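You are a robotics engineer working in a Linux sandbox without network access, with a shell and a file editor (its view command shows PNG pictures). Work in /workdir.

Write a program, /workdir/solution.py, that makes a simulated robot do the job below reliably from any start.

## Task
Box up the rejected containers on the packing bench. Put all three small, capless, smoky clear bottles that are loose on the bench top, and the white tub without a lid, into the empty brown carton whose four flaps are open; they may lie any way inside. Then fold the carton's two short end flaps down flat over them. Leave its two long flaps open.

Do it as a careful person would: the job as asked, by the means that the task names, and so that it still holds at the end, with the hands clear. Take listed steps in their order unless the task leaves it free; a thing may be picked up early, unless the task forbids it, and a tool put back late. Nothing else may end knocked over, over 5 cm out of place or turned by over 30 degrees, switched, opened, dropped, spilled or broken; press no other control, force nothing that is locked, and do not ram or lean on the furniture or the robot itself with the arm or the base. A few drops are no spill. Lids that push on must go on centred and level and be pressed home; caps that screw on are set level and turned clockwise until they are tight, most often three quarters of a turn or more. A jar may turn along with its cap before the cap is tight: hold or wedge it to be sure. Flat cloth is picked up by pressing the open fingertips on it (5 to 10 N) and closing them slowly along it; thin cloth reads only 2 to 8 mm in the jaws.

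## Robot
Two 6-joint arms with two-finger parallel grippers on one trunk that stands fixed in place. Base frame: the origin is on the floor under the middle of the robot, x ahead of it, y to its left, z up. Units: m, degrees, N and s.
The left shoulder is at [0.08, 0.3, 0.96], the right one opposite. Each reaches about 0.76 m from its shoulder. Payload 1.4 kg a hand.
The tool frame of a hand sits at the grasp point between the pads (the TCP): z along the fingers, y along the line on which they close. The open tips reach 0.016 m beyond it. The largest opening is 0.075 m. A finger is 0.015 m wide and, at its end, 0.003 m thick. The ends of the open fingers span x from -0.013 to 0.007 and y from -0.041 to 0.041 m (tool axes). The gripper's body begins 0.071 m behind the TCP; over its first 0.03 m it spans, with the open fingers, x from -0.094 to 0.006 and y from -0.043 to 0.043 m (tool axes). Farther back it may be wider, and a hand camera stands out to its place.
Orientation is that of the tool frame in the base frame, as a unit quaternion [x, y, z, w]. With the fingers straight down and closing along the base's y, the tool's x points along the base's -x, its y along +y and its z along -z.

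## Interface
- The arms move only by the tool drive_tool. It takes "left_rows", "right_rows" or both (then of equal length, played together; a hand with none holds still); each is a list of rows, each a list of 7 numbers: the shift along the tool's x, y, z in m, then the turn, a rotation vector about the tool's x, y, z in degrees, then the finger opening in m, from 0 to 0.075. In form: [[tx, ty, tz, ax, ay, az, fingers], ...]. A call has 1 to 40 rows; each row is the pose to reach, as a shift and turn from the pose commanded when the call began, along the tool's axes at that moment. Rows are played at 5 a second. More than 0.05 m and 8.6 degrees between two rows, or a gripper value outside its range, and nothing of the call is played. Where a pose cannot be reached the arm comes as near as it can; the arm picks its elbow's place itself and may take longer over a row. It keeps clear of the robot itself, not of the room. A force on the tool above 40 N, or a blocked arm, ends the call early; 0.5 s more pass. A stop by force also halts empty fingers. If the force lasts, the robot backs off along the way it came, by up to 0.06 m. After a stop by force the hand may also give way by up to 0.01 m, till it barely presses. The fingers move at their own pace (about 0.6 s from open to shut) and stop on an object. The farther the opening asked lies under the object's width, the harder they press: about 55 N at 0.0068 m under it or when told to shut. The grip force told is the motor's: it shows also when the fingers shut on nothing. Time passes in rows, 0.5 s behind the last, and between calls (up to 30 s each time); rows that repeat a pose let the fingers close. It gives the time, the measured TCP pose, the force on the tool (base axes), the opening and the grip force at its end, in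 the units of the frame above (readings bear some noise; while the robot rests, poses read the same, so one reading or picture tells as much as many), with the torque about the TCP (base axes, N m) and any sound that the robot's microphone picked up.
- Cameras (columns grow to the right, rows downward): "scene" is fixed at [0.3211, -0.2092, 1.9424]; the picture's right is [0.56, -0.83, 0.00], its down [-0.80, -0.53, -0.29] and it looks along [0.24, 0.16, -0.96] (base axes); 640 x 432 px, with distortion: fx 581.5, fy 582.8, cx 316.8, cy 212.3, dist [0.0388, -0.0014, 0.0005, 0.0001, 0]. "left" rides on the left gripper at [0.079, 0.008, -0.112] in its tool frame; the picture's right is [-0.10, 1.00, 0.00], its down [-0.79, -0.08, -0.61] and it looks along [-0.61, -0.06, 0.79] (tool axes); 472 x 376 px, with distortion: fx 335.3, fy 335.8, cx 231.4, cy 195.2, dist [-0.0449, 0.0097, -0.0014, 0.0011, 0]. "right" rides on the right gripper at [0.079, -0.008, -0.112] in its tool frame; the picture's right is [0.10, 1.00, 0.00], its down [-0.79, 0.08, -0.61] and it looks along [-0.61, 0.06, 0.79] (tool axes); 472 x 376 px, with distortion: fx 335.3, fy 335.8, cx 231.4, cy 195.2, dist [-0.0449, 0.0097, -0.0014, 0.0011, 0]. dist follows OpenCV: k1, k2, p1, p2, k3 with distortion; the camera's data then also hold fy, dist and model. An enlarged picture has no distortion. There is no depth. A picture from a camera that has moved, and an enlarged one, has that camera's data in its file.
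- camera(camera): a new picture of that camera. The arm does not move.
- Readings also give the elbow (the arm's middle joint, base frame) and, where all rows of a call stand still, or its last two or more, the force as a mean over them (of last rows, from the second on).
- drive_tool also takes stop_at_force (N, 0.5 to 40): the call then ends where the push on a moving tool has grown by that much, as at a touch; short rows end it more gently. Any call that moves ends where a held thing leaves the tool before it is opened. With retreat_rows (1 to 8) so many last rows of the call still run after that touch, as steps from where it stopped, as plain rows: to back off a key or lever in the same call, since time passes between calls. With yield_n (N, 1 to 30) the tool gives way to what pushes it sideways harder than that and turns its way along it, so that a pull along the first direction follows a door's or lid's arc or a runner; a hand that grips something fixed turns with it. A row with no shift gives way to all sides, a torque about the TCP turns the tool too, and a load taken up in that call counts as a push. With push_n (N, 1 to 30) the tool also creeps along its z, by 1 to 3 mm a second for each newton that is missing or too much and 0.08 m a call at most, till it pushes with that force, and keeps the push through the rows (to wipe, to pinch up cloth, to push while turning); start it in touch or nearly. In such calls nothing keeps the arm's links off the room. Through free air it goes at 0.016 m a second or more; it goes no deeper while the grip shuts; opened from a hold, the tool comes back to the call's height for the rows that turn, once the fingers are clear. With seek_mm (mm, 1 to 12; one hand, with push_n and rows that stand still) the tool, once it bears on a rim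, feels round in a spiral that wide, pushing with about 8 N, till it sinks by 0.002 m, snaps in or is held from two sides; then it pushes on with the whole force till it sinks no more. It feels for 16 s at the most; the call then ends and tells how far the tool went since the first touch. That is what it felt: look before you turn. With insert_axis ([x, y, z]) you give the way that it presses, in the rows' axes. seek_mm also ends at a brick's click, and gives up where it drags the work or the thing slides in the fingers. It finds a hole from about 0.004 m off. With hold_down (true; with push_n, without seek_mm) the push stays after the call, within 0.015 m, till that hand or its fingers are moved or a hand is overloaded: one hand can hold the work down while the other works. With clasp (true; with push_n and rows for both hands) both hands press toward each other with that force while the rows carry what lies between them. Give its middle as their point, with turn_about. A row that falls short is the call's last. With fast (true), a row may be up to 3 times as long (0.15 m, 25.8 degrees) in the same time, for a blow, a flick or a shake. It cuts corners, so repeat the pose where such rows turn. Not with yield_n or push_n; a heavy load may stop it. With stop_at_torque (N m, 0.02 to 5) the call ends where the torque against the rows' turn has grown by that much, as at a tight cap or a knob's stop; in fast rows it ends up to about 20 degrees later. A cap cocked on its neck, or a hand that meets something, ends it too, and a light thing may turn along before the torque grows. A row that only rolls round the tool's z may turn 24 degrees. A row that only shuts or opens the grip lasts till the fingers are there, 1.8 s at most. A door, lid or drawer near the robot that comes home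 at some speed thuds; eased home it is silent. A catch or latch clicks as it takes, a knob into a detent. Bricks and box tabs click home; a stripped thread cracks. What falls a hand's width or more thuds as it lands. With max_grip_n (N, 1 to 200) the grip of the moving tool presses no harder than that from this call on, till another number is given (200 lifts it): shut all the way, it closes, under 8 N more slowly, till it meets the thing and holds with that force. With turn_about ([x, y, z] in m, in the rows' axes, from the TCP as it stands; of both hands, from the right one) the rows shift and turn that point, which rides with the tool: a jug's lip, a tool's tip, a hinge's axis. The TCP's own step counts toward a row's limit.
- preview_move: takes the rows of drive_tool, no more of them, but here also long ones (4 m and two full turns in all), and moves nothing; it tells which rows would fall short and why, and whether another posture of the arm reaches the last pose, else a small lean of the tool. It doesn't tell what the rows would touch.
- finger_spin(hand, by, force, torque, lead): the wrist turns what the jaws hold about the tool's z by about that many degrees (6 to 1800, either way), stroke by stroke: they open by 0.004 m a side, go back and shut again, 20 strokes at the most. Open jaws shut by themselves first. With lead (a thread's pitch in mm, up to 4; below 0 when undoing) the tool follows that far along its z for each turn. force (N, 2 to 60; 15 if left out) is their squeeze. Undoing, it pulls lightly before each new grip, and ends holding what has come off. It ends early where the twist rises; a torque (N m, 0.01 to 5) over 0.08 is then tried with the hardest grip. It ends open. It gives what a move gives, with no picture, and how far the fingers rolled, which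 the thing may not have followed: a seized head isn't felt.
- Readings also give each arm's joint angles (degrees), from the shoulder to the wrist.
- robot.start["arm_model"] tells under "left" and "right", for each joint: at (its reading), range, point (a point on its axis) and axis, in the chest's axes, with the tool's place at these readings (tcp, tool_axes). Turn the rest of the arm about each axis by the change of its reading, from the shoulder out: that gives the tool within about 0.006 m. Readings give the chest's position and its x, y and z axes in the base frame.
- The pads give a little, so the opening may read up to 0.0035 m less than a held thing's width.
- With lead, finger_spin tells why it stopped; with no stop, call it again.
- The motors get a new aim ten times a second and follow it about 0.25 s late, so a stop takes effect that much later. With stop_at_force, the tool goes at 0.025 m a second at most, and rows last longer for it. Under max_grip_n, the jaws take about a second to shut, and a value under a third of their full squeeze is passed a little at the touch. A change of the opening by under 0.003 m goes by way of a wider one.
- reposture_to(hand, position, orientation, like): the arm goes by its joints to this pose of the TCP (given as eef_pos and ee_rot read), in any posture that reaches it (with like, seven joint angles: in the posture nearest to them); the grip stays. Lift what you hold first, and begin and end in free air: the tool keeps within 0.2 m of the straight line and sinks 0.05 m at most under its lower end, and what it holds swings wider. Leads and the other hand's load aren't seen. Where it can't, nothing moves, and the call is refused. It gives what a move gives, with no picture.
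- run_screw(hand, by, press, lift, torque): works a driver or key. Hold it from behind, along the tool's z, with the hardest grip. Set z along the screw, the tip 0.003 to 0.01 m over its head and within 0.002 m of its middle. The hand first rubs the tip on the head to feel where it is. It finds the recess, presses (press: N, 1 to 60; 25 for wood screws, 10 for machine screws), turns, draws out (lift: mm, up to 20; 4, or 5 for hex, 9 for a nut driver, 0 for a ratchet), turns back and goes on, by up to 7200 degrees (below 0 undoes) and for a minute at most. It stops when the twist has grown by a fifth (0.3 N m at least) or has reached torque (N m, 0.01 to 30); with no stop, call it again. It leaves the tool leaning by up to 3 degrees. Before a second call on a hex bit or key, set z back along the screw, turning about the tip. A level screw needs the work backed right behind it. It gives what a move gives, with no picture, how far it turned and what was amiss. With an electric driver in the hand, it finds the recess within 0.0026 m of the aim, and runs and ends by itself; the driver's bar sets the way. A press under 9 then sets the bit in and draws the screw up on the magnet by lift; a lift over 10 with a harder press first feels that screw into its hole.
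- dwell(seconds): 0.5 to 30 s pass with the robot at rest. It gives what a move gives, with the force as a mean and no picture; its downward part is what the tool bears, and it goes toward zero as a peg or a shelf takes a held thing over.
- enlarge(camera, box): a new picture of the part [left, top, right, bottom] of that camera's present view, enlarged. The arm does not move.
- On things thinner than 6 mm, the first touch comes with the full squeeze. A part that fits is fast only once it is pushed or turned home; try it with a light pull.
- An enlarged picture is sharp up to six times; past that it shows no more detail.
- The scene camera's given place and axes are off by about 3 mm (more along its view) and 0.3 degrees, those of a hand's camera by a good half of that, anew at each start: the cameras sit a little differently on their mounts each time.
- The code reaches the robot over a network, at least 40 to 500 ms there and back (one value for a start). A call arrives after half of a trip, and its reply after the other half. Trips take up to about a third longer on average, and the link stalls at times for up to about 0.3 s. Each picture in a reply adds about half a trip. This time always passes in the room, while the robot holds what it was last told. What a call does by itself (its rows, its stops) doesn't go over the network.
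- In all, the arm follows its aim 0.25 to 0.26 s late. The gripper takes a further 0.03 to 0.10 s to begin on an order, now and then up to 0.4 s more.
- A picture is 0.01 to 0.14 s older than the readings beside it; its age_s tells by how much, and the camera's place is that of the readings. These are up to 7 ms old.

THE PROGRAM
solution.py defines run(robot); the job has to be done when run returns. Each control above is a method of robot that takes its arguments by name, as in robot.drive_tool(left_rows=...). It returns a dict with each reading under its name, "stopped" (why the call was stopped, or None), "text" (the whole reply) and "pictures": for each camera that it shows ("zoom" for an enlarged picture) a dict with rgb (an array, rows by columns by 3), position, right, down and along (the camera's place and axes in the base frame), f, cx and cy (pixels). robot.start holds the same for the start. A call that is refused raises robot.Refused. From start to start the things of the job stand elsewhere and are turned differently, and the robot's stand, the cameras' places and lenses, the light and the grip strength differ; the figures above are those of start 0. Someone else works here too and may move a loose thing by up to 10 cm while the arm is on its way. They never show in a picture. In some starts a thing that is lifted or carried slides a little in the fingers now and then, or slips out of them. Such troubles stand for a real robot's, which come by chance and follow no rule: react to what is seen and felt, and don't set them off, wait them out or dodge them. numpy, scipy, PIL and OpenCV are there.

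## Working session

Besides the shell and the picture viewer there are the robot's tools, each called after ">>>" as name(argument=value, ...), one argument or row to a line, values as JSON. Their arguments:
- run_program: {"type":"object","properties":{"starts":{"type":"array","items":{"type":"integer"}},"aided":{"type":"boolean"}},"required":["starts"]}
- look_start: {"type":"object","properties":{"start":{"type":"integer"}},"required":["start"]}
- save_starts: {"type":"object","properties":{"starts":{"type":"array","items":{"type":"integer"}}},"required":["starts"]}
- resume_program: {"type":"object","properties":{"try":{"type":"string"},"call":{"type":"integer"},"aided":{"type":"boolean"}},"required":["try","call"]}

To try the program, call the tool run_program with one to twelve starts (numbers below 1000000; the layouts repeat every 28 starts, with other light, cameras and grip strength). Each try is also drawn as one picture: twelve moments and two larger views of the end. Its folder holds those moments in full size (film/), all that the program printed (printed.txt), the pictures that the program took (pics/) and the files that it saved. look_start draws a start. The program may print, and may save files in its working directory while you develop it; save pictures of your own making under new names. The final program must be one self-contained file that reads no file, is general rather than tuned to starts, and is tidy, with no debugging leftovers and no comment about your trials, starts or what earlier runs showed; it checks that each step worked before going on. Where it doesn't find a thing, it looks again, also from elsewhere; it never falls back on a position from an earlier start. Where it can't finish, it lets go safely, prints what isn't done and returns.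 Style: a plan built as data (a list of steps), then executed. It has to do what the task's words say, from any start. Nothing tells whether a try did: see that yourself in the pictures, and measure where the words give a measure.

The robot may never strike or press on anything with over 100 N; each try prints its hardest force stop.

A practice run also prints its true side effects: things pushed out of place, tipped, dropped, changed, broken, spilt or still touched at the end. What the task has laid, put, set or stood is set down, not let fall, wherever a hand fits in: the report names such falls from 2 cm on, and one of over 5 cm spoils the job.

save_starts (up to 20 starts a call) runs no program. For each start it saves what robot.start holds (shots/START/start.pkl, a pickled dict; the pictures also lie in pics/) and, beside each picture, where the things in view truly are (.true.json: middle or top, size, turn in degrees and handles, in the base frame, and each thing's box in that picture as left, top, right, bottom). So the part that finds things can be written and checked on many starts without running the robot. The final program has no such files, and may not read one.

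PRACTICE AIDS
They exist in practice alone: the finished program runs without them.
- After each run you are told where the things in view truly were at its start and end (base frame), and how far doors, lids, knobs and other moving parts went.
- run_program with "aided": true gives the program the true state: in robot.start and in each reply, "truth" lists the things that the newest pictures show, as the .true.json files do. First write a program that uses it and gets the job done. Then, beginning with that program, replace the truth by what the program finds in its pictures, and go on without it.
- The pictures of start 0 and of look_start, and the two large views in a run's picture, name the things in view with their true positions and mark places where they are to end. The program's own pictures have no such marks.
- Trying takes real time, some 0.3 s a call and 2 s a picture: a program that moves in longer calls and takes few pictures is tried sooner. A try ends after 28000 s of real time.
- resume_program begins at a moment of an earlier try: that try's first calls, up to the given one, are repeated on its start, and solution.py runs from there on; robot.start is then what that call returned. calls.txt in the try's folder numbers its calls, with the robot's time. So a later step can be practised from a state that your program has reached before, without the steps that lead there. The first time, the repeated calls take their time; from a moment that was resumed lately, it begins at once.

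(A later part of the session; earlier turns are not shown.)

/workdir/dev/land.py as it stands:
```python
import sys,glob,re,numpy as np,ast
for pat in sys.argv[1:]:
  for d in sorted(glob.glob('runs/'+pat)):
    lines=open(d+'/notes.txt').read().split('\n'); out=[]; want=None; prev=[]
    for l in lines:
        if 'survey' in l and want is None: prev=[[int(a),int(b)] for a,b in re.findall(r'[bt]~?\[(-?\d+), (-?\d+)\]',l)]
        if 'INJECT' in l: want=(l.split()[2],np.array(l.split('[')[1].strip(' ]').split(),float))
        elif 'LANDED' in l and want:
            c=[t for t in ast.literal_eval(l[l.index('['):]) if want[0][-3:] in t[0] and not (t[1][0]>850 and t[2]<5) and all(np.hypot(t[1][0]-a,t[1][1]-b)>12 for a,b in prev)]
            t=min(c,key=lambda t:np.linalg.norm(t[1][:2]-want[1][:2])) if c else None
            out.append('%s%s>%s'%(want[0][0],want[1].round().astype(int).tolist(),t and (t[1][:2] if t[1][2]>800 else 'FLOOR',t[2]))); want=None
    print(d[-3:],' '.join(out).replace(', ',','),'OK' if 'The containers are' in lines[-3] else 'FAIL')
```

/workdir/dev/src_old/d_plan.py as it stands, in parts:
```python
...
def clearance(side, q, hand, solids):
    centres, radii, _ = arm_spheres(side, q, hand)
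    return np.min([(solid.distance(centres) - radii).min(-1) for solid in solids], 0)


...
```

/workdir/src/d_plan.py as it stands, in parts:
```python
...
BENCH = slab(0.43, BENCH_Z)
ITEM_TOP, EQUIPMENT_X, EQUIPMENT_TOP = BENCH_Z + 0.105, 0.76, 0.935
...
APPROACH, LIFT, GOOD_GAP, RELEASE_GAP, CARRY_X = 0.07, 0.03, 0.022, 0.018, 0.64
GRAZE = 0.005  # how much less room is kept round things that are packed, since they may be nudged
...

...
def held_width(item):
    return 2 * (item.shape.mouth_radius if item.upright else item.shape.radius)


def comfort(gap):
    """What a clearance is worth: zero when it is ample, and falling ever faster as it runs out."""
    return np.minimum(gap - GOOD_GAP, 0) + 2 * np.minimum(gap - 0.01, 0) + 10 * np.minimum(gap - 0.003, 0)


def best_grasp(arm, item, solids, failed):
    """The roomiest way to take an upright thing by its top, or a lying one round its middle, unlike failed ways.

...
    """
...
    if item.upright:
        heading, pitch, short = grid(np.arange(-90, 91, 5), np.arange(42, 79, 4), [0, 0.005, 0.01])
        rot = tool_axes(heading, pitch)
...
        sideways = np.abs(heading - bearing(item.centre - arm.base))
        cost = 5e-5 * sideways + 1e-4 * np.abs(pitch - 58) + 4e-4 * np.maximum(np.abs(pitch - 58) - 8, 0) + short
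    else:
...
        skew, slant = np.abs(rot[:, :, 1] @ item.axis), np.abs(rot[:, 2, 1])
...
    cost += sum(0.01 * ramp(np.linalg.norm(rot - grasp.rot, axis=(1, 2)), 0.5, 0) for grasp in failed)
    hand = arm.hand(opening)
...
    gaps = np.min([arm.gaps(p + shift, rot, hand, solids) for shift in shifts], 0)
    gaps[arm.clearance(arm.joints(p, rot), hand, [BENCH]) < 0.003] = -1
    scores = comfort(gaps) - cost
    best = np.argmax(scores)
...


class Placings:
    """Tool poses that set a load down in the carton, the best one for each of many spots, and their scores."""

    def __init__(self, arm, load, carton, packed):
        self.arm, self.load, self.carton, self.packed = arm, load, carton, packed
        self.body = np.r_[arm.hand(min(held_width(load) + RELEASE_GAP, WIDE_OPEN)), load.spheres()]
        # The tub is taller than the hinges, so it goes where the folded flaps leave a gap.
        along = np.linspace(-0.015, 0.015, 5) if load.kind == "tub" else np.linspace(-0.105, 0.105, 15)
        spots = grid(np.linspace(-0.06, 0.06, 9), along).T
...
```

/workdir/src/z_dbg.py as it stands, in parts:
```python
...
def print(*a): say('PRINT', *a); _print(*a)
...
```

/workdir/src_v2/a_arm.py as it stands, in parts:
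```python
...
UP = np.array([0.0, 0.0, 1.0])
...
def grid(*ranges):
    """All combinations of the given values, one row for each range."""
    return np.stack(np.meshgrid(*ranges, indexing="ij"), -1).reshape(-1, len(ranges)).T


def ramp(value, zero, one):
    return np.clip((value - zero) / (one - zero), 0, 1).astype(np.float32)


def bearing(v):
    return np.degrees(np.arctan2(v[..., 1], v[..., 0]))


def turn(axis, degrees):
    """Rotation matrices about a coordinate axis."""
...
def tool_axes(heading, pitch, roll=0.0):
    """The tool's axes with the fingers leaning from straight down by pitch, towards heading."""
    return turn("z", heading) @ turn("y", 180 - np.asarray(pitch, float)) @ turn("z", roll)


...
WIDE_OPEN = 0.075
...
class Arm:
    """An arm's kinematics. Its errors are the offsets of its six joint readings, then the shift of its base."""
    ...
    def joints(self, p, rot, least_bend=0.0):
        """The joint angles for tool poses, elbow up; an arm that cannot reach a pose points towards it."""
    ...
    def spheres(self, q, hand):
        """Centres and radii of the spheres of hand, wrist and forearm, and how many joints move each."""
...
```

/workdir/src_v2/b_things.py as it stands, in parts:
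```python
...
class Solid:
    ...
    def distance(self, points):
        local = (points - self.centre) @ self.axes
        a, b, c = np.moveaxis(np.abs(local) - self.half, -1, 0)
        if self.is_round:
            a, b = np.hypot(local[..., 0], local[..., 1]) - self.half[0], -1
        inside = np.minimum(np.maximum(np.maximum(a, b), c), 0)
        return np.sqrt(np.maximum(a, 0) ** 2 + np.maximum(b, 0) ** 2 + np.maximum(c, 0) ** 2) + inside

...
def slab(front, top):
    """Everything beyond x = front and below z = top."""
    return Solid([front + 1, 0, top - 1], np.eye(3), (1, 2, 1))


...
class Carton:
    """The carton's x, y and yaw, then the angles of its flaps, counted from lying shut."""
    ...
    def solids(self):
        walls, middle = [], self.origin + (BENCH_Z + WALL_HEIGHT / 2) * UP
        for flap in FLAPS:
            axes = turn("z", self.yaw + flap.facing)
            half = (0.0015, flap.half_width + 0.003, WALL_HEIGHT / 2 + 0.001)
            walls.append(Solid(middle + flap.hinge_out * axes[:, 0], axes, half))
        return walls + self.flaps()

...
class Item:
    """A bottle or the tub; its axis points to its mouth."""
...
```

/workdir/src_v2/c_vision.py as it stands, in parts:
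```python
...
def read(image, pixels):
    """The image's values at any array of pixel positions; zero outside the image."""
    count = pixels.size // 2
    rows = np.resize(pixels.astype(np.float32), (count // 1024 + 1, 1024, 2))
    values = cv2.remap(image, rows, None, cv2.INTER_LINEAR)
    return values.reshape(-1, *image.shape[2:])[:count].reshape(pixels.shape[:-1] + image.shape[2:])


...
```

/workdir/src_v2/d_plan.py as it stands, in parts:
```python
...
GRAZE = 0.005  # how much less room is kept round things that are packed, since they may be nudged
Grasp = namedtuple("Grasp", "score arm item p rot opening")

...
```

>>> run_program(
  starts=[148,149,150,151,152,153,154,164],
  aided=true,
)

```text
start 148: the program ran to its end; ended at 378 s after 157 calls; force stops 0; side effects: none; picture: runs/041_start148/film.png
truly, at the start (base frame, m): retained sample bottle middle [0.636, -0.251, 0.862], turned -92.0 degrees; bench carton middle [0.575, -0.051, 0.871], turned -94.0 degrees; retained sample bottle middle [0.516, 0.201, 0.862], turned 119.0 degrees; cracked bottle middle [0.681, -0.356, 0.862], turned 149.0 degrees; small tub middle [0.541, 0.421, 0.869], turned -49.0 degrees; bench carton first short flap middle [0.563, -0.212, 0.968], turned to 100.0 degrees (shut 0.0, open 115.0); bench carton second short flap middle [0.587, 0.113, 0.968], turned to 103.0 degrees (shut 0.0, open 115.0); bench carton second long flap middle [0.456, -0.042, 0.972], turned to 109.0 degrees (shut 0.0, open 115.0); tool drawer middle [0.624, -0.4, 0.695], slid to 0.0 (shut 0.0, open 0.36); bench carton first long flap middle [0.692, -0.06, 0.973], turned to 106.0 degrees (shut 0.0, open 115.0)
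truly, at the end (base frame, m): retained sample bottle middle [0.584, 0.022, 0.868], turned -97.0 degrees; bench carton middle [0.575, -0.051, 0.871], turned -94.0 degrees; retained sample bottle middle [0.574, -0.128, 0.868], turned 64.0 degrees; cracked bottle middle [0.784, -0.297, 0.842], turned -132.0 degrees; small tub middle [0.595, -0.06, 0.875], turned 142.0 degrees; bench carton first short flap middle [0.563, -0.212, 0.968], turned to 100.0 degrees (shut 0.0, open 115.0); bench carton second short flap middle [0.587, 0.113, 0.968], turned to 103.0 degrees (shut 0.0, open 115.0); bench carton second long flap middle [0.456, -0.042, 0.972], turned to 109.1 degrees (shut 0.0, open 115.0)
truly, parts that move: bench carton first short flap turns from 0 (shut) to 115 (open) degrees: 100 at the start, 100 to 100 on the way, 100 at the end; bench carton second short flap turns from 0 (shut) to 115 (open) degrees: 103 at the start, 103 to 103 on the way, 103 at the end; bench carton second long flap turns from 0 (shut) to 115 (open) degrees: 109 at the start, 109 to 109.1 on the way, 109.1 at the end; tool drawer slides from 0 (shut) to 360 (open) mm: 0 at the start, 0 to 0 on the way, 0 at the end; bench carton first long flap turns from 0 (shut) to 115 (open) degrees: 106 at the start, 106 to 106.1 on the way, 106.1 at the end; packed carton first long flap turns from 0 (shut) to 115 (open) degrees: 3.7 at the start, 3.7 to 3.7 on the way, 3.7 at the end; scale tare button slides from 0 (shut) to 5 (open) mm: -0 at the start, -0 to -0 on the way, -0 at the end; packed carton second short flap turns from 0 (shut) to 115 (open) degrees: -0 at the start, -0 to -0 on the way, -0 at the end
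pack container 1 of 4: the bottle is no longer where it was
pack container 1 of 4: injected slip
pack container 1 of 4: injected slip
pack container 2 of 4: a move ended early: stopped in row 14 (left hand): the held thing left the tool; the commanded pose is now the measured one
pack container 4 of 4: no further container is in sight and within reach
pack container 4 of 4: no further container is in sight and within reach
pack container 4 of 4: no further container is in sight and within reach
pack container 4 of 4: no further container is in sight and within reach
pack container 4 of 4: no further container is in sight and within reach
pack container 4 of 4: no further container is in sight and within reach
Not done: pack container 4 of 4; fold the short flaps

start 149: the program ran to its end; ended at 399 s after 152 calls; force stops 0; side effects: none; picture: runs/041_start149/film.png
truly, at the start (base frame, m): retained sample bottle middle [0.517, -0.311, 0.862], turned 94.0 degrees; bench carton middle [0.596, 0.013, 0.871], turned 86.0 degrees; retained sample bottle middle [0.693, 0.241, 0.862], turned 157.0 degrees; cracked bottle middle [0.585, -0.392, 0.862], turned -162.0 degrees; small tub middle [0.625, 0.398, 0.869], turned 177.0 degrees; bench carton first short flap middle [0.606, 0.174, 0.968], turned to 100.0 degrees (shut 0.0, open 115.0); bench carton second short flap middle [0.586, -0.151, 0.968], turned to 103.0 degrees (shut 0.0, open 115.0); bench carton first long flap middle [0.479, 0.02, 0.973], turned to 106.0 degrees (shut 0.0, open 115.0); tool drawer middle [0.624, -0.4, 0.695], slid to 0.0 (shut 0.0, open 0.36); bench carton second long flap middle [0.715, 0.006, 0.972], turned to 109.0 degrees (shut 0.0, open 115.0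)
truly, at the end (base frame, m): retained sample bottle middle [0.592, 0.093, 0.868], turned 145.0 degrees; bench carton middle [0.596, 0.013, 0.871], turned 87.0 degrees; retained sample bottle middle [0.601, -0.041, 0.868], turned 130.0 degrees; cracked bottle middle [0.578, 0.023, 0.848], turned -20.0 degrees; small tub middle [0.653, 0.028, 0.875], turned 146.0 degrees; bench carton first short flap middle [0.603, 0.117, 0.92], turned to -0.0 degrees (shut 0.0, open 115.0); bench carton second short flap middle [0.59, -0.091, 0.92], turned to -0.0 degrees (shut 0.0, open 115.0); bench carton first long flap middle [0.479, 0.02, 0.973], turned to 106.1 degrees (shut 0.0, open 115.0)
truly, parts that move: bench carton first short flap turns from 0 (shut) to 115 (open) degrees: 100 at the start, -0 to 100 on the way, -0 at the end; bench carton second short flap turns from 0 (shut) to 115 (open) degrees: 103 at the start, -0 to 103 on the way, -0 at the end; bench carton first long flap turns from 0 (shut) to 115 (open) degrees: 106 at the start, 106 to 106.1 on the way, 106.1 at the end; tool drawer slides from 0 (shut) to 360 (open) mm: 0 at the start, 0 to 0 on the way, 0 at the end; bench carton second long flap turns from 0 (shut) to 115 (open) degrees: 109 at the start, 109 to 109.1 on the way, 109.1 at the end; packed carton first long flap turns from 0 (shut) to 115 (open) degrees: 3.7 at the start, 3.7 to 3.7 on the way, 3.7 at the end; packed carton second short flap turns from 0 (shut) to 115 (open) degrees: -0 at the start, -0 to -0 on the way, -0 at the end; packed carton second long flap turns from 0 (shut) to 115 (open) degrees: 6.7 at the start, 6.7 to 6.7 on the way, 6.7 at the end
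pack container 1 of 4: injected slip
pack container 1 of 4: the bottle is no longer where it was
pack container 1 of 4: injected slip
The containers are in the carton and its short flaps are down.

start 150: the program ran to its end; ended at 361 s after 141 calls; force stops 0; side effects: none; picture: runs/041_start150/film.png
truly, at the start (base frame, m): retained sample bottle middle [0.705, -0.307, 0.862], turned -81.0 degrees; bench carton middle [0.571, -0.029, 0.871], turned 82.0 degrees; retained sample bottle middle [0.559, 0.238, 0.862], turned 67.0 degrees; cracked bottle middle [0.615, -0.447, 0.862], turned -9.0 degrees; small tub middle [0.645, 0.492, 0.869], turned -165.0 degrees; bench carton first short flap middle [0.594, 0.131, 0.968], turned to 100.0 degrees (shut 0.0, open 115.0); bench carton second short flap middle [0.548, -0.192, 0.968], turned to 103.0 degrees (shut 0.0, open 115.0); bench carton first long flap middle [0.455, -0.013, 0.973], turned to 106.0 degrees (shut 0.0, open 115.0); tool drawer middle [0.624, -0.4, 0.695], slid to 0.0 (shut 0.0, open 0.36); bench carton second long flap middle [0.69, -0.046, 0.972], turned to 109.0 degrees (shut 0.0, open 115.0)
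truly, at the end (base frame, m): retained sample bottle middle [0.765, -0.331, 0.842], turned -107.0 degrees; bench carton middle [0.572, -0.028, 0.871], turned 82.0 degrees; retained sample bottle middle [0.6, -0.075, 0.868], turned 26.0 degrees; cracked bottle middle [0.546, 0.031, 0.848], turned -44.0 degrees; small tub middle [0.564, -0.028, 0.875], turned 102.0 degrees; bench carton first short flap middle [0.593, 0.132, 0.968], turned to 100.0 degrees (shut 0.0, open 115.0); bench carton second short flap middle [0.549, -0.191, 0.968], turned to 103.0 degrees (shut 0.0, open 115.0); bench carton first long flap middle [0.455, -0.013, 0.973], turned to 106.1 degrees (shut 0.0, open 115.0)
truly, parts that move: bench carton first short flap turns from 0 (shut) to 115 (open) degrees: 100 at the start, 100 to 100 on the way, 100 at the end; bench carton second short flap turns from 0 (shut) to 115 (open) degrees: 103 at the start, 103 to 103 on the way, 103 at the end; bench carton first long flap turns from 0 (shut) to 115 (open) degrees: 106 at the start, 106 to 106.1 on the way, 106.1 at the end; tool drawer slides from 0 (shut) to 360 (open) mm: 0 at the start, 0 to 0 on the way, 0 at the end; bench carton second long flap turns from 0 (shut) to 115 (open) degrees: 109 at the start, 109 to 109.1 on the way, 109.1 at the end; packed carton first long flap turns from 0 (shut) to 115 (open) degrees: 3.7 at the start, 3.7 to 3.7 on the way, 3.7 at the end; packed carton second short flap turns from 0 (shut) to 115 (open) degrees: -0 at the start, -0 to -0 on the way, -0 at the end; scale tare button slides from 0 (shut) to 5 (open) mm: -0 at the start, -0 to -0 on the way, -0 at the end
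pack container 1 of 4: injected slip
pack container 1 of 4: injected slip
pack container 3 of 4: the bottle is no longer where it was
pack container 4 of 4: no further container is in sight and within reach
pack container 4 of 4: no further container is in sight and within reach
pack container 4 of 4: no further container is in sight and within reach
pack container 4 of 4: no further container is in sight and within reach
pack container 4 of 4: no further container is in sight and within reach
pack container 4 of 4: no further container is in sight and within reach
Not done: pack container 4 of 4; fold the short flaps

start 151: the program ran to its end; ended at 381 s after 167 calls; force stops 0; side effects: none; picture: runs/041_start151/film.png
truly, at the start (base frame, m): retained sample bottle middle [0.519, -0.28, 0.862], turned 65.0 degrees; bench carton middle [0.6, 0.0, 0.871], turned -90.0 degrees; retained sample bottle middle [0.513, 0.217, 0.862], turned 116.0 degrees; cracked bottle middle [0.624, -0.411, 0.862], turned 113.0 degrees; small tub middle [0.682, 0.305, 0.869], turned 23.0 degrees; bench carton first short flap middle [0.6, -0.162, 0.968], turned to 100.0 degrees (shut 0.0, open 115.0); bench carton second short flap middle [0.6, 0.164, 0.968], turned to 103.0 degrees (shut 0.0, open 115.0); bench carton second long flap middle [0.48, 0.0, 0.972], turned to 109.0 degrees (shut 0.0, open 115.0); tool drawer middle [0.624, -0.4, 0.695], slid to 0.0 (shut 0.0, open 0.36); bench carton first long flap middle [0.717, 0.0, 0.973], turned to 106.0 degrees (shut 0.0, open 115.0)
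truly, at the end (base frame, m): retained sample bottle middle [0.642, 0.053, 0.868], turned 115.0 degrees; bench carton middle [0.6, 0.0, 0.871], turned -90.0 degrees; retained sample bottle middle [0.59, -0.077, 0.868], turned 82.0 degrees; cracked bottle middle [0.591, 0.073, 0.848], turned -21.0 degrees; small tub middle [0.621, -0.024, 0.856], turned -150.0 degrees; bench carton first short flap middle [0.6, -0.104, 0.92], turned to -0.0 degrees (shut 0.0, open 115.0); bench carton second short flap middle [0.6, 0.104, 0.92], turned to -0.0 degrees (shut 0.0, open 115.0)
truly, parts that move: bench carton first short flap turns from 0 (shut) to 115 (open) degrees: 100 at the start, -0 to 100 on the way, -0 at the end; bench carton second short flap turns from 0 (shut) to 115 (open) degrees: 103 at the start, -0 to 103 on the way, -0 at the end; bench carton second long flap turns from 0 (shut) to 115 (open) degrees: 109 at the start, 109 to 109.1 on the way, 109.1 at the end; tool drawer slides from 0 (shut) to 360 (open) mm: 0 at the start, 0 to 0 on the way, 0 at the end; bench carton first long flap turns from 0 (shut) to 115 (open) degrees: 106 at the start, 106 to 106.1 on the way, 106.1 at the end; packed carton first long flap turns from 0 (shut) to 115 (open) degrees: 3.7 at the start, 3.7 to 3.7 on the way, 3.7 at the end; packed carton second short flap turns from 0 (shut) to 115 (open) degrees: -0 at the start, -0 to -0 on the way, -0 at the end; packed carton second long flap turns from 0 (shut) to 115 (open) degrees: 6.7 at the start, 6.7 to 6.7 on the way, 6.7 at the end
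pack container 1 of 4: injected slip
pack container 1 of 4: injected slip
pack container 1 of 4: the bottle is no longer where it was
pack container 4 of 4: the tub is no longer where it was
The containers are in the carton and its short flaps are down.

start 152: the program ran to its end; ended at 457 s after 186 calls; force stops 0; side effects: none; picture: runs/041_start152/film.png
truly, at the start (base frame, m): retained sample bottle middle [0.597, -0.269, 0.862], turned 63.0 degrees; bench carton middle [0.604, -0.028, 0.871], turned 95.0 degrees; retained sample bottle middle [0.57, 0.22, 0.862], turned -172.0 degrees; cracked bottle middle [0.625, -0.432, 0.862], turned -106.0 degrees; small tub middle [0.511, 0.369, 0.869], turned 98.0 degrees; bench carton first short flap middle [0.591, 0.133, 0.968], turned to 100.0 degrees (shut 0.0, open 115.0); bench carton second short flap middle [0.617, -0.192, 0.968], turned to 103.0 degrees (shut 0.0, open 115.0); bench carton first long flap middle [0.487, -0.037, 0.973], turned to 106.0 degrees (shut 0.0, open 115.0); tool drawer middle [0.624, -0.4, 0.695], slid to 0.0 (shut 0.0, open 0.36); bench carton second long flap middle [0.723, -0.018, 0.972], turned to 109.0 degrees (shut 0.0, open 115.0)
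truly, at the end (base frame, m): retained sample bottle middle [0.658, -0.105, 0.868], turned 45.0 degrees; bench carton middle [0.604, -0.028, 0.871], turned 95.0 degrees; retained sample bottle middle [0.592, -0.084, 0.848], turned -164.0 degrees; cracked bottle middle [0.598, 0.072, 0.868], turned -23.0 degrees; small tub middle [0.636, -0.01, 0.856], turned 50.0 degrees; bench carton first short flap middle [0.596, 0.076, 0.92], turned to -0.0 degrees (shut 0.0, open 115.0); bench carton second short flap middle [0.612, -0.132, 0.92], turned to -0.0 degrees (shut 0.0, open 115.0); bench carton first long flap middle [0.487, -0.037, 0.973], turned to 106.1 degrees (shut 0.0, open 115.0)
truly, parts that move: bench carton first short flap turns from 0 (shut) to 115 (open) degrees: 100 at the start, -0 to 100 on the way, -0 at the end; bench carton second short flap turns from 0 (shut) to 115 (open) degrees: 103 at the start, -0 to 103 on the way, -0 at the end; bench carton first long flap turns from 0 (shut) to 115 (open) degrees: 106 at the start, 106 to 106.1 on the way, 106.1 at the end; tool drawer slides from 0 (shut) to 360 (open) mm: 0 at the start, 0 to 0 on the way, 0 at the end; bench carton second long flap turns from 0 (shut) to 115 (open) degrees: 109 at the start, 109 to 109.1 on the way, 109.1 at the end; scale tare button slides from 0 (shut) to 5 (open) mm: -0 at the start, -0 to -0 on the way, -0 at the end; packed carton second short flap turns from 0 (shut) to 115 (open) degrees: -0 at the start, -0 to -0 on the way, -0 at the end; packed carton first long flap turns from 0 (shut) to 115 (open) degrees: 3.7 at the start, 3.7 to 3.7 on the way, 3.7 at the end
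pack container 1 of 4: injected slip
pack container 1 of 4: injected slip
pack container 2 of 4: the tub is no longer where it was
pack container 3 of 4: a move ended early: stopped in row 7 (left hand): the held thing left the tool; the commanded pose is now the measured one
The containers are in the carton and its short flaps are down.

start 153: the program ran to its end; ended at 390 s after 161 calls; force stops 0; side effects: none; picture: runs/041_start153/film.png
truly, at the start (base frame, m): retained sample bottle middle [0.612, -0.322, 0.862], turned -17.0 degrees; bench carton middle [0.65, 0.0, 0.871], turned -90.0 degrees; retained sample bottle middle [0.761, 0.338, 0.862], turned -123.0 degrees; cracked bottle middle [0.717, -0.269, 0.862], turned -16.0 degrees; small tub middle [0.629, 0.244, 0.869], turned -68.0 degrees; bench carton first short flap middle [0.65, -0.162, 0.968], turned to 100.0 degrees (shut 0.0, open 115.0); bench carton second short flap middle [0.65, 0.164, 0.968], turned to 103.0 degrees (shut 0.0, open 115.0); bench carton second long flap middle [0.53, 0.0, 0.972], turned to 109.0 degrees (shut 0.0, open 115.0); tool drawer middle [0.674, -0.4, 0.695], slid to 0.0 (shut 0.0, open 0.36)
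truly, at the end (base frame, m): retained sample bottle middle [0.703, -0.042, 0.868], turned 3.0 degrees; bench carton middle [0.65, 0.0, 0.871], turned -90.0 degrees; retained sample bottle middle [0.717, 0.058, 0.868], turned -146.0 degrees; cracked bottle middle [0.615, 0.047, 0.868], turned 49.0 degrees; small tub middle [0.629, -0.003, 0.875], turned -64.0 degrees; bench carton first short flap middle [0.65, -0.104, 0.92], turned to -0.0 degrees (shut 0.0, open 115.0); bench carton second short flap middle [0.65, 0.104, 0.92], turned to -0.0 degrees (shut 0.0, open 115.0)
truly, parts that move: bench carton first short flap turns from 0 (shut) to 115 (open) degrees: 100 at the start, -0 to 100 on the way, -0 at the end; bench carton second short flap turns from 0 (shut) to 115 (open) degrees: 103 at the start, -0 to 103 on the way, -0 at the end; bench carton second long flap turns from 0 (shut) to 115 (open) degrees: 109 at the start, 109 to 109.1 on the way, 109.1 at the end; tool drawer slides from 0 (shut) to 360 (open) mm: 0 at the start, 0 to 0 on the way, 0 at the end; bench carton first long flap turns from 0 (shut) to 115 (open) degrees: 106 at the start, 106 to 106.1 on the way, 106.1 at the end; packed carton first long flap turns from 0 (shut) to 115 (open) degrees: 3.7 at the start, 3.7 to 3.7 on the way, 3.7 at the end; packed carton second short flap turns from 0 (shut) to 115 (open) degrees: -0 at the start, -0 to -0 on the way, -0 at the end; print button slides from 0 (shut) to 5 (open) mm: -0 at the start, -0 to -0 on the way, -0 at the end
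pack container 1 of 4: injected slip
pack container 1 of 4: injected slip
pack container 4 of 4: the tub is no longer where it was
pack container 4 of 4: the tub is no longer where it was
The containers are in the carton and its short flaps are down.

start 154: the program ran to its end; ended at 404 s after 160 calls; force stops 0; side effects: none; picture: runs/041_start154/film.png
truly, at the start (base frame, m): retained sample bottle middle [0.64, -0.433, 0.862], turned -100.0 degrees; bench carton middle [0.587, -0.025, 0.871], turned 86.0 degrees; retained sample bottle middle [0.547, 0.187, 0.862], turned 114.0 degrees; cracked bottle middle [0.541, -0.321, 0.862], turned 46.0 degrees; small tub middle [0.564, 0.428, 0.869], turned -163.0 degrees; bench carton first short flap middle [0.597, 0.136, 0.968], turned to 100.0 degrees (shut 0.0, open 115.0); bench carton second short flap middle [0.576, -0.189, 0.968], turned to 103.0 degrees (shut 0.0, open 115.0); bench carton first long flap middle [0.47, -0.017, 0.973], turned to 106.0 degrees (shut 0.0, open 115.0); tool drawer middle [0.624, -0.45, 0.695], slid to 0.0 (shut 0.0, open 0.36); packed carton first long flap middle [0.817, 0.418, 0.928], turned to 3.7 degrees (shut 0.0, open 115.0)
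truly, at the end (base frame, m): retained sample bottle middle [0.583, 0.066, 0.848], turned 169.0 degrees; bench carton middle [0.587, -0.025, 0.871], turned 86.0 degrees; retained sample bottle middle [0.648, 0.053, 0.868], turned 152.0 degrees; cracked bottle middle [0.639, -0.031, 0.868], turned 94.0 degrees; small tub middle [0.57, -0.03, 0.856], turned 17.0 degrees; bench carton first short flap middle [0.594, 0.079, 0.92], turned to -0.0 degrees (shut 0.0, open 115.0); bench carton second short flap middle [0.58, -0.129, 0.92], turned to -0.0 degrees (shut 0.0, open 115.0); bench carton first long flap middle [0.47, -0.017, 0.973], turned to 106.1 degrees (shut 0.0, open 115.0)
truly, parts that move: bench carton first short flap turns from 0 (shut) to 115 (open) degrees: 100 at the start, -0 to 100 on the way, -0 at the end; bench carton second short flap turns from 0 (shut) to 115 (open) degrees: 103 at the start, -0 to 103 on the way, -0 at the end; bench carton first long flap turns from 0 (shut) to 115 (open) degrees: 106 at the start, 106 to 106.1 on the way, 106.1 at the end; tool drawer slides from 0 (shut) to 360 (open) mm: 0 at the start, 0 to 0 on the way, 0 at the end; packed carton first long flap turns from 0 (shut) to 115 (open) degrees: 3.7 at the start, 3.7 to 3.7 on the way, 3.7 at the end; bench carton second long flap turns from 0 (shut) to 115 (open) degrees: 109 at the start, 109 to 109.1 on the way, 109.1 at the end; scale tare button slides from 0 (shut) to 5 (open) mm: -0 at the start, -0 to -0 on the way, -0 at the end; packed carton second short flap turns from 0 (shut) to 115 (open) degrees: -0 at the start, -0 to -0 on the way, -0 at the end
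pack container 1 of 4: injected slip
pack container 1 of 4: injected slip
pack container 4 of 4: the tub is no longer where it was
The containers are in the carton and its short flaps are down.

start 164: the program ran to its end; ended at 369 s after 162 calls; force stops 0; side effects: none; picture: runs/041_start164/film.png
truly, at the start (base frame, m): retained sample bottle middle [0.709, -0.279, 0.862], turned -119.0 degrees; bench carton middle [0.639, 0.041, 0.871], turned 82.0 degrees; retained sample bottle middle [0.74, 0.355, 0.862], turned 10.0 degrees; cracked bottle middle [0.586, -0.423, 0.862], turned -138.0 degrees; small tub middle [0.596, 0.318, 0.869], turned 133.0 degrees; bench carton first short flap middle [0.663, 0.201, 0.968], turned to 100.0 degrees (shut 0.0, open 115.0); bench carton second short flap middle [0.615, -0.121, 0.968], turned to 103.0 degrees (shut 0.0, open 115.0); bench carton first long flap middle [0.523, 0.058, 0.973], turned to 106.0 degrees (shut 0.0, open 115.0); tool drawer middle [0.674, -0.4, 0.695], slid to 0.0 (shut 0.0, open 0.36)
truly, at the end (base frame, m): retained sample bottle middle [0.7, -0.041, 0.868], turned -131.0 degrees; bench carton middle [0.639, 0.039, 0.871], turned 81.0 degrees; retained sample bottle middle [0.62, 0.004, 0.868], turned -79.0 degrees; cracked bottle middle [0.591, -0.06, 0.868], turned -98.0 degrees; small tub middle [0.672, 0.041, 0.856], turned -126.0 degrees; bench carton first short flap middle [0.654, 0.142, 0.92], turned to -0.0 degrees (shut 0.0, open 115.0); bench carton second short flap middle [0.623, -0.064, 0.92], turned to -0.0 degrees (shut 0.0, open 115.0); bench carton first long flap middle [0.523, 0.056, 0.973], turned to 106.1 degrees (shut 0.0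, open 115.0)
truly, parts that move: bench carton first short flap turns from 0 (shut) to 115 (open) degrees: 100 at the start, -0 to 100 on the way, -0 at the end; bench carton second short flap turns from 0 (shut) to 115 (open) degrees: 103 at the start, -0 to 103 on the way, -0 at the end; bench carton first long flap turns from 0 (shut) to 115 (open) degrees: 106 at the start, 106 to 106.1 on the way, 106.1 at the end; tool drawer slides from 0 (shut) to 360 (open) mm: 0 at the start, 0 to 0 on the way, 0 at the end; bench carton second long flap turns from 0 (shut) to 115 (open) degrees: 109 at the start, 109 to 109.1 on the way, 109.1 at the end; packed carton first long flap turns from 0 (shut) to 115 (open) degrees: 3.7 at the start, 3.7 to 3.7 on the way, 3.7 at the end; packed carton second short flap turns from 0 (shut) to 115 (open) degrees: -0 at the start, -0 to -0 on the way, -0 at the end; packed carton first short flap turns from 0 (shut) to 115 (open) degrees: -0 at the start, -0 to -0 on the way, -0 at the end
pack container 1 of 4: injected slip
pack container 1 of 4: the bottle is no longer where it was
pack container 1 of 4: injected slip
The containers are in the carton and its short flaps are down.
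```

```bash
cd /workdir && cp dev/solution_v2.py solution.py; python3 dev/land.py '041_*'
```

```text
148 t[646,169,1093]>([704,273],89) b[643,-280,1081]>([784,-297],90) FAIL
149 t[644,241,1097]>([620,270],0) b[639,-261,1037]>([569,-341],90) OK
150 b[645,-351,1000]>([627,-394],0) b[645,-254,1099]>([716,-271],89) FAIL
151 t[651,237,1079]>([662,344],89) b[641,-340,957]>([707,-430],90) OK
152 b[641,212,1070]>None t[630,290,980]>([683,341],89) OK
153 b[642,-264,1025]>([632,-299],0) b[644,-261,1031]>None OK
154 b[646,-372,972]>([609,-467],90) t[647,190,1092]>([702,270],89) OK
164 t[638,326,997]>([668,233],89) b[643,-193,1073]>([634,-225],0) OK
```

```bash
cd /workdir && python3 - <<'E'
p='src/d_plan.py'; s=open(p).read()
def sub(a,b):
    global s
    assert s.count(a)==1,a
    s=s.replace(a,b)
sub('Grasp = namedtuple("Grasp", "score arm item p rot opening")','Grasp = namedtuple("Grasp", "score arm item p rot opening draw")')
a=s.index('def best_grasp'); b=s.index('class Placings')
s=s[:a]+'''def best_grasp(arm, item, solids, failed):
    """The roomiest way to take an upright thing by its top, or a lying one round its middle, unlike failed ways.

    A lying thing whose middle is hard to get at is taken by an end instead, to be drawn out along the bench.
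    """
    opening, end = min(WIDE_OPEN, held_width(item) + 0.024), item.shape.length / 2 - 0.007
    if item.upright:
        heading, pitch, short = grid(np.arange(-90, 91, 5), np.arange(42, 79, 4), [0, 0.005, 0.01])
        rot = tool_axes(heading, pitch)
        p = item.centre + end * UP - short[:, None] * turn("z", heading)[:, :, 0]
        draw = 0 * p
        sideways = np.abs(heading - bearing(item.centre - arm.base))
        cost = 5e-5 * sideways + 1e-4 * np.abs(pitch - 58) + 4e-4 * np.maximum(np.abs(pitch - 58) - 8, 0) + short
    else:
        *angles, along = grid(np.arange(-90, 91, 10), np.arange(10, 61, 5), np.arange(-90, 91, 10), [0, -end, end])
        rot, draw = tool_axes(*angles), 1.5 * along[:, None] * item.axis
        p = item.centre + 0.004 * UP + along[:, None] * item.axis
        skew, slant = np.abs(rot[:, :, 1] @ item.axis), np.abs(rot[:, 2, 1])
        cost = 0.02 * (skew + slant) + np.maximum(skew - 0.55, 0) + np.maximum(slant - 0.45, 0) + np.abs(along)
    cost += sum(0.01 * ramp(np.linalg.norm(rot - grasp.rot, axis=(1, 2)), 0.5, 0) for grasp in failed)
    hand = arm.hand(opening)
    shifts = [LIFT * UP, draw] + [-back * rot[:, :, 2] for back in (0, APPROACH / 2, APPROACH)]
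    gaps = np.min([arm.gaps(p + shift, rot, hand, solids) for shift in shifts], 0)
    gaps[arm.clearance(arm.joints(p, rot), hand, [BENCH]) < 0.003] = -1
    scores = comfort(gaps) - cost
    best = np.argmax(scores)
    return Grasp(scores[best], arm, item, p[best], rot[best], opening, draw[best])


'''+s[b:]
open(p,'w').write(s)
E
cat > dev/g2.py <<'E'
exec(open('dev/common.py').read())
arm=Arm('right')
def show(it,carton):
    if min((c.distance(it.spheres()[:,:3])-it.spheres()[:,3]).min() for c in carton.solids())<0: return ' '
    g=best_grasp(arm,it,carton.solids()+[slab(max(EQUIPMENT_X,it.centre[0]+0.06),EQUIPMENT_TOP)],[])
    if g.score<comfort(-0.015): return '.'
    return ('E' if g.score>comfort(0.002)-0.035 else 'e') if g.draw.any() else '#' if g.score>comfort(0.002) else '+'
for c,xy,hd in (([0.639,0.041,-8.5],(0.761,-0.185),46),([0.575,-0.051,-4],(0.784,-0.297),-42),([0.571,-0.029,-8],(0.765,-0.331),-17)):
    t=time.process_time(); print(xy,show(Item('bottle',[*xy,0.843],turn('z',hd)[:,0],False),Carton(c+[100,103,106,109])),time.process_time()-t)
carton=Carton([0.6,0.0,0,100,103,106,109])
for x in (0.80,0.78,0.76,0.74,0.70,0.62,0.54):
    print('%.2f'%x,' | '.join(''.join(show(Item('bottle',[x,y,0.843],turn('z',hd)[:,0],False),carton) for hd in range(0,180,30)) for y in (-0.19,-0.21,-0.24,-0.3,-0.45)))
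E
OMP_NUM_THREADS=1 python3 dev/g2.py
```

```text
(0.761, -0.185) E 0.303556997
(0.784, -0.297) . 0.15186417799999996
(0.765, -0.331) E 0.19921593599999998
0.80 ...... | ...... | ...... | ...... | ......
0.78 ee.... | eE.... | EE...e | EE...E | ......
0.76 eEe... | eEE... | EEE..e | EEE..E | EE..eE
0.74 +ee..+ | ##E..+ | ###.+# | ###.## | EE..EE
0.70 +e     | +EEe.+ | ####+# | ###e## | ######
0.62 +      | +###eE | ###### | ###### | ######
0.54 +      | EE###+ | ###### | ###### | ######
```

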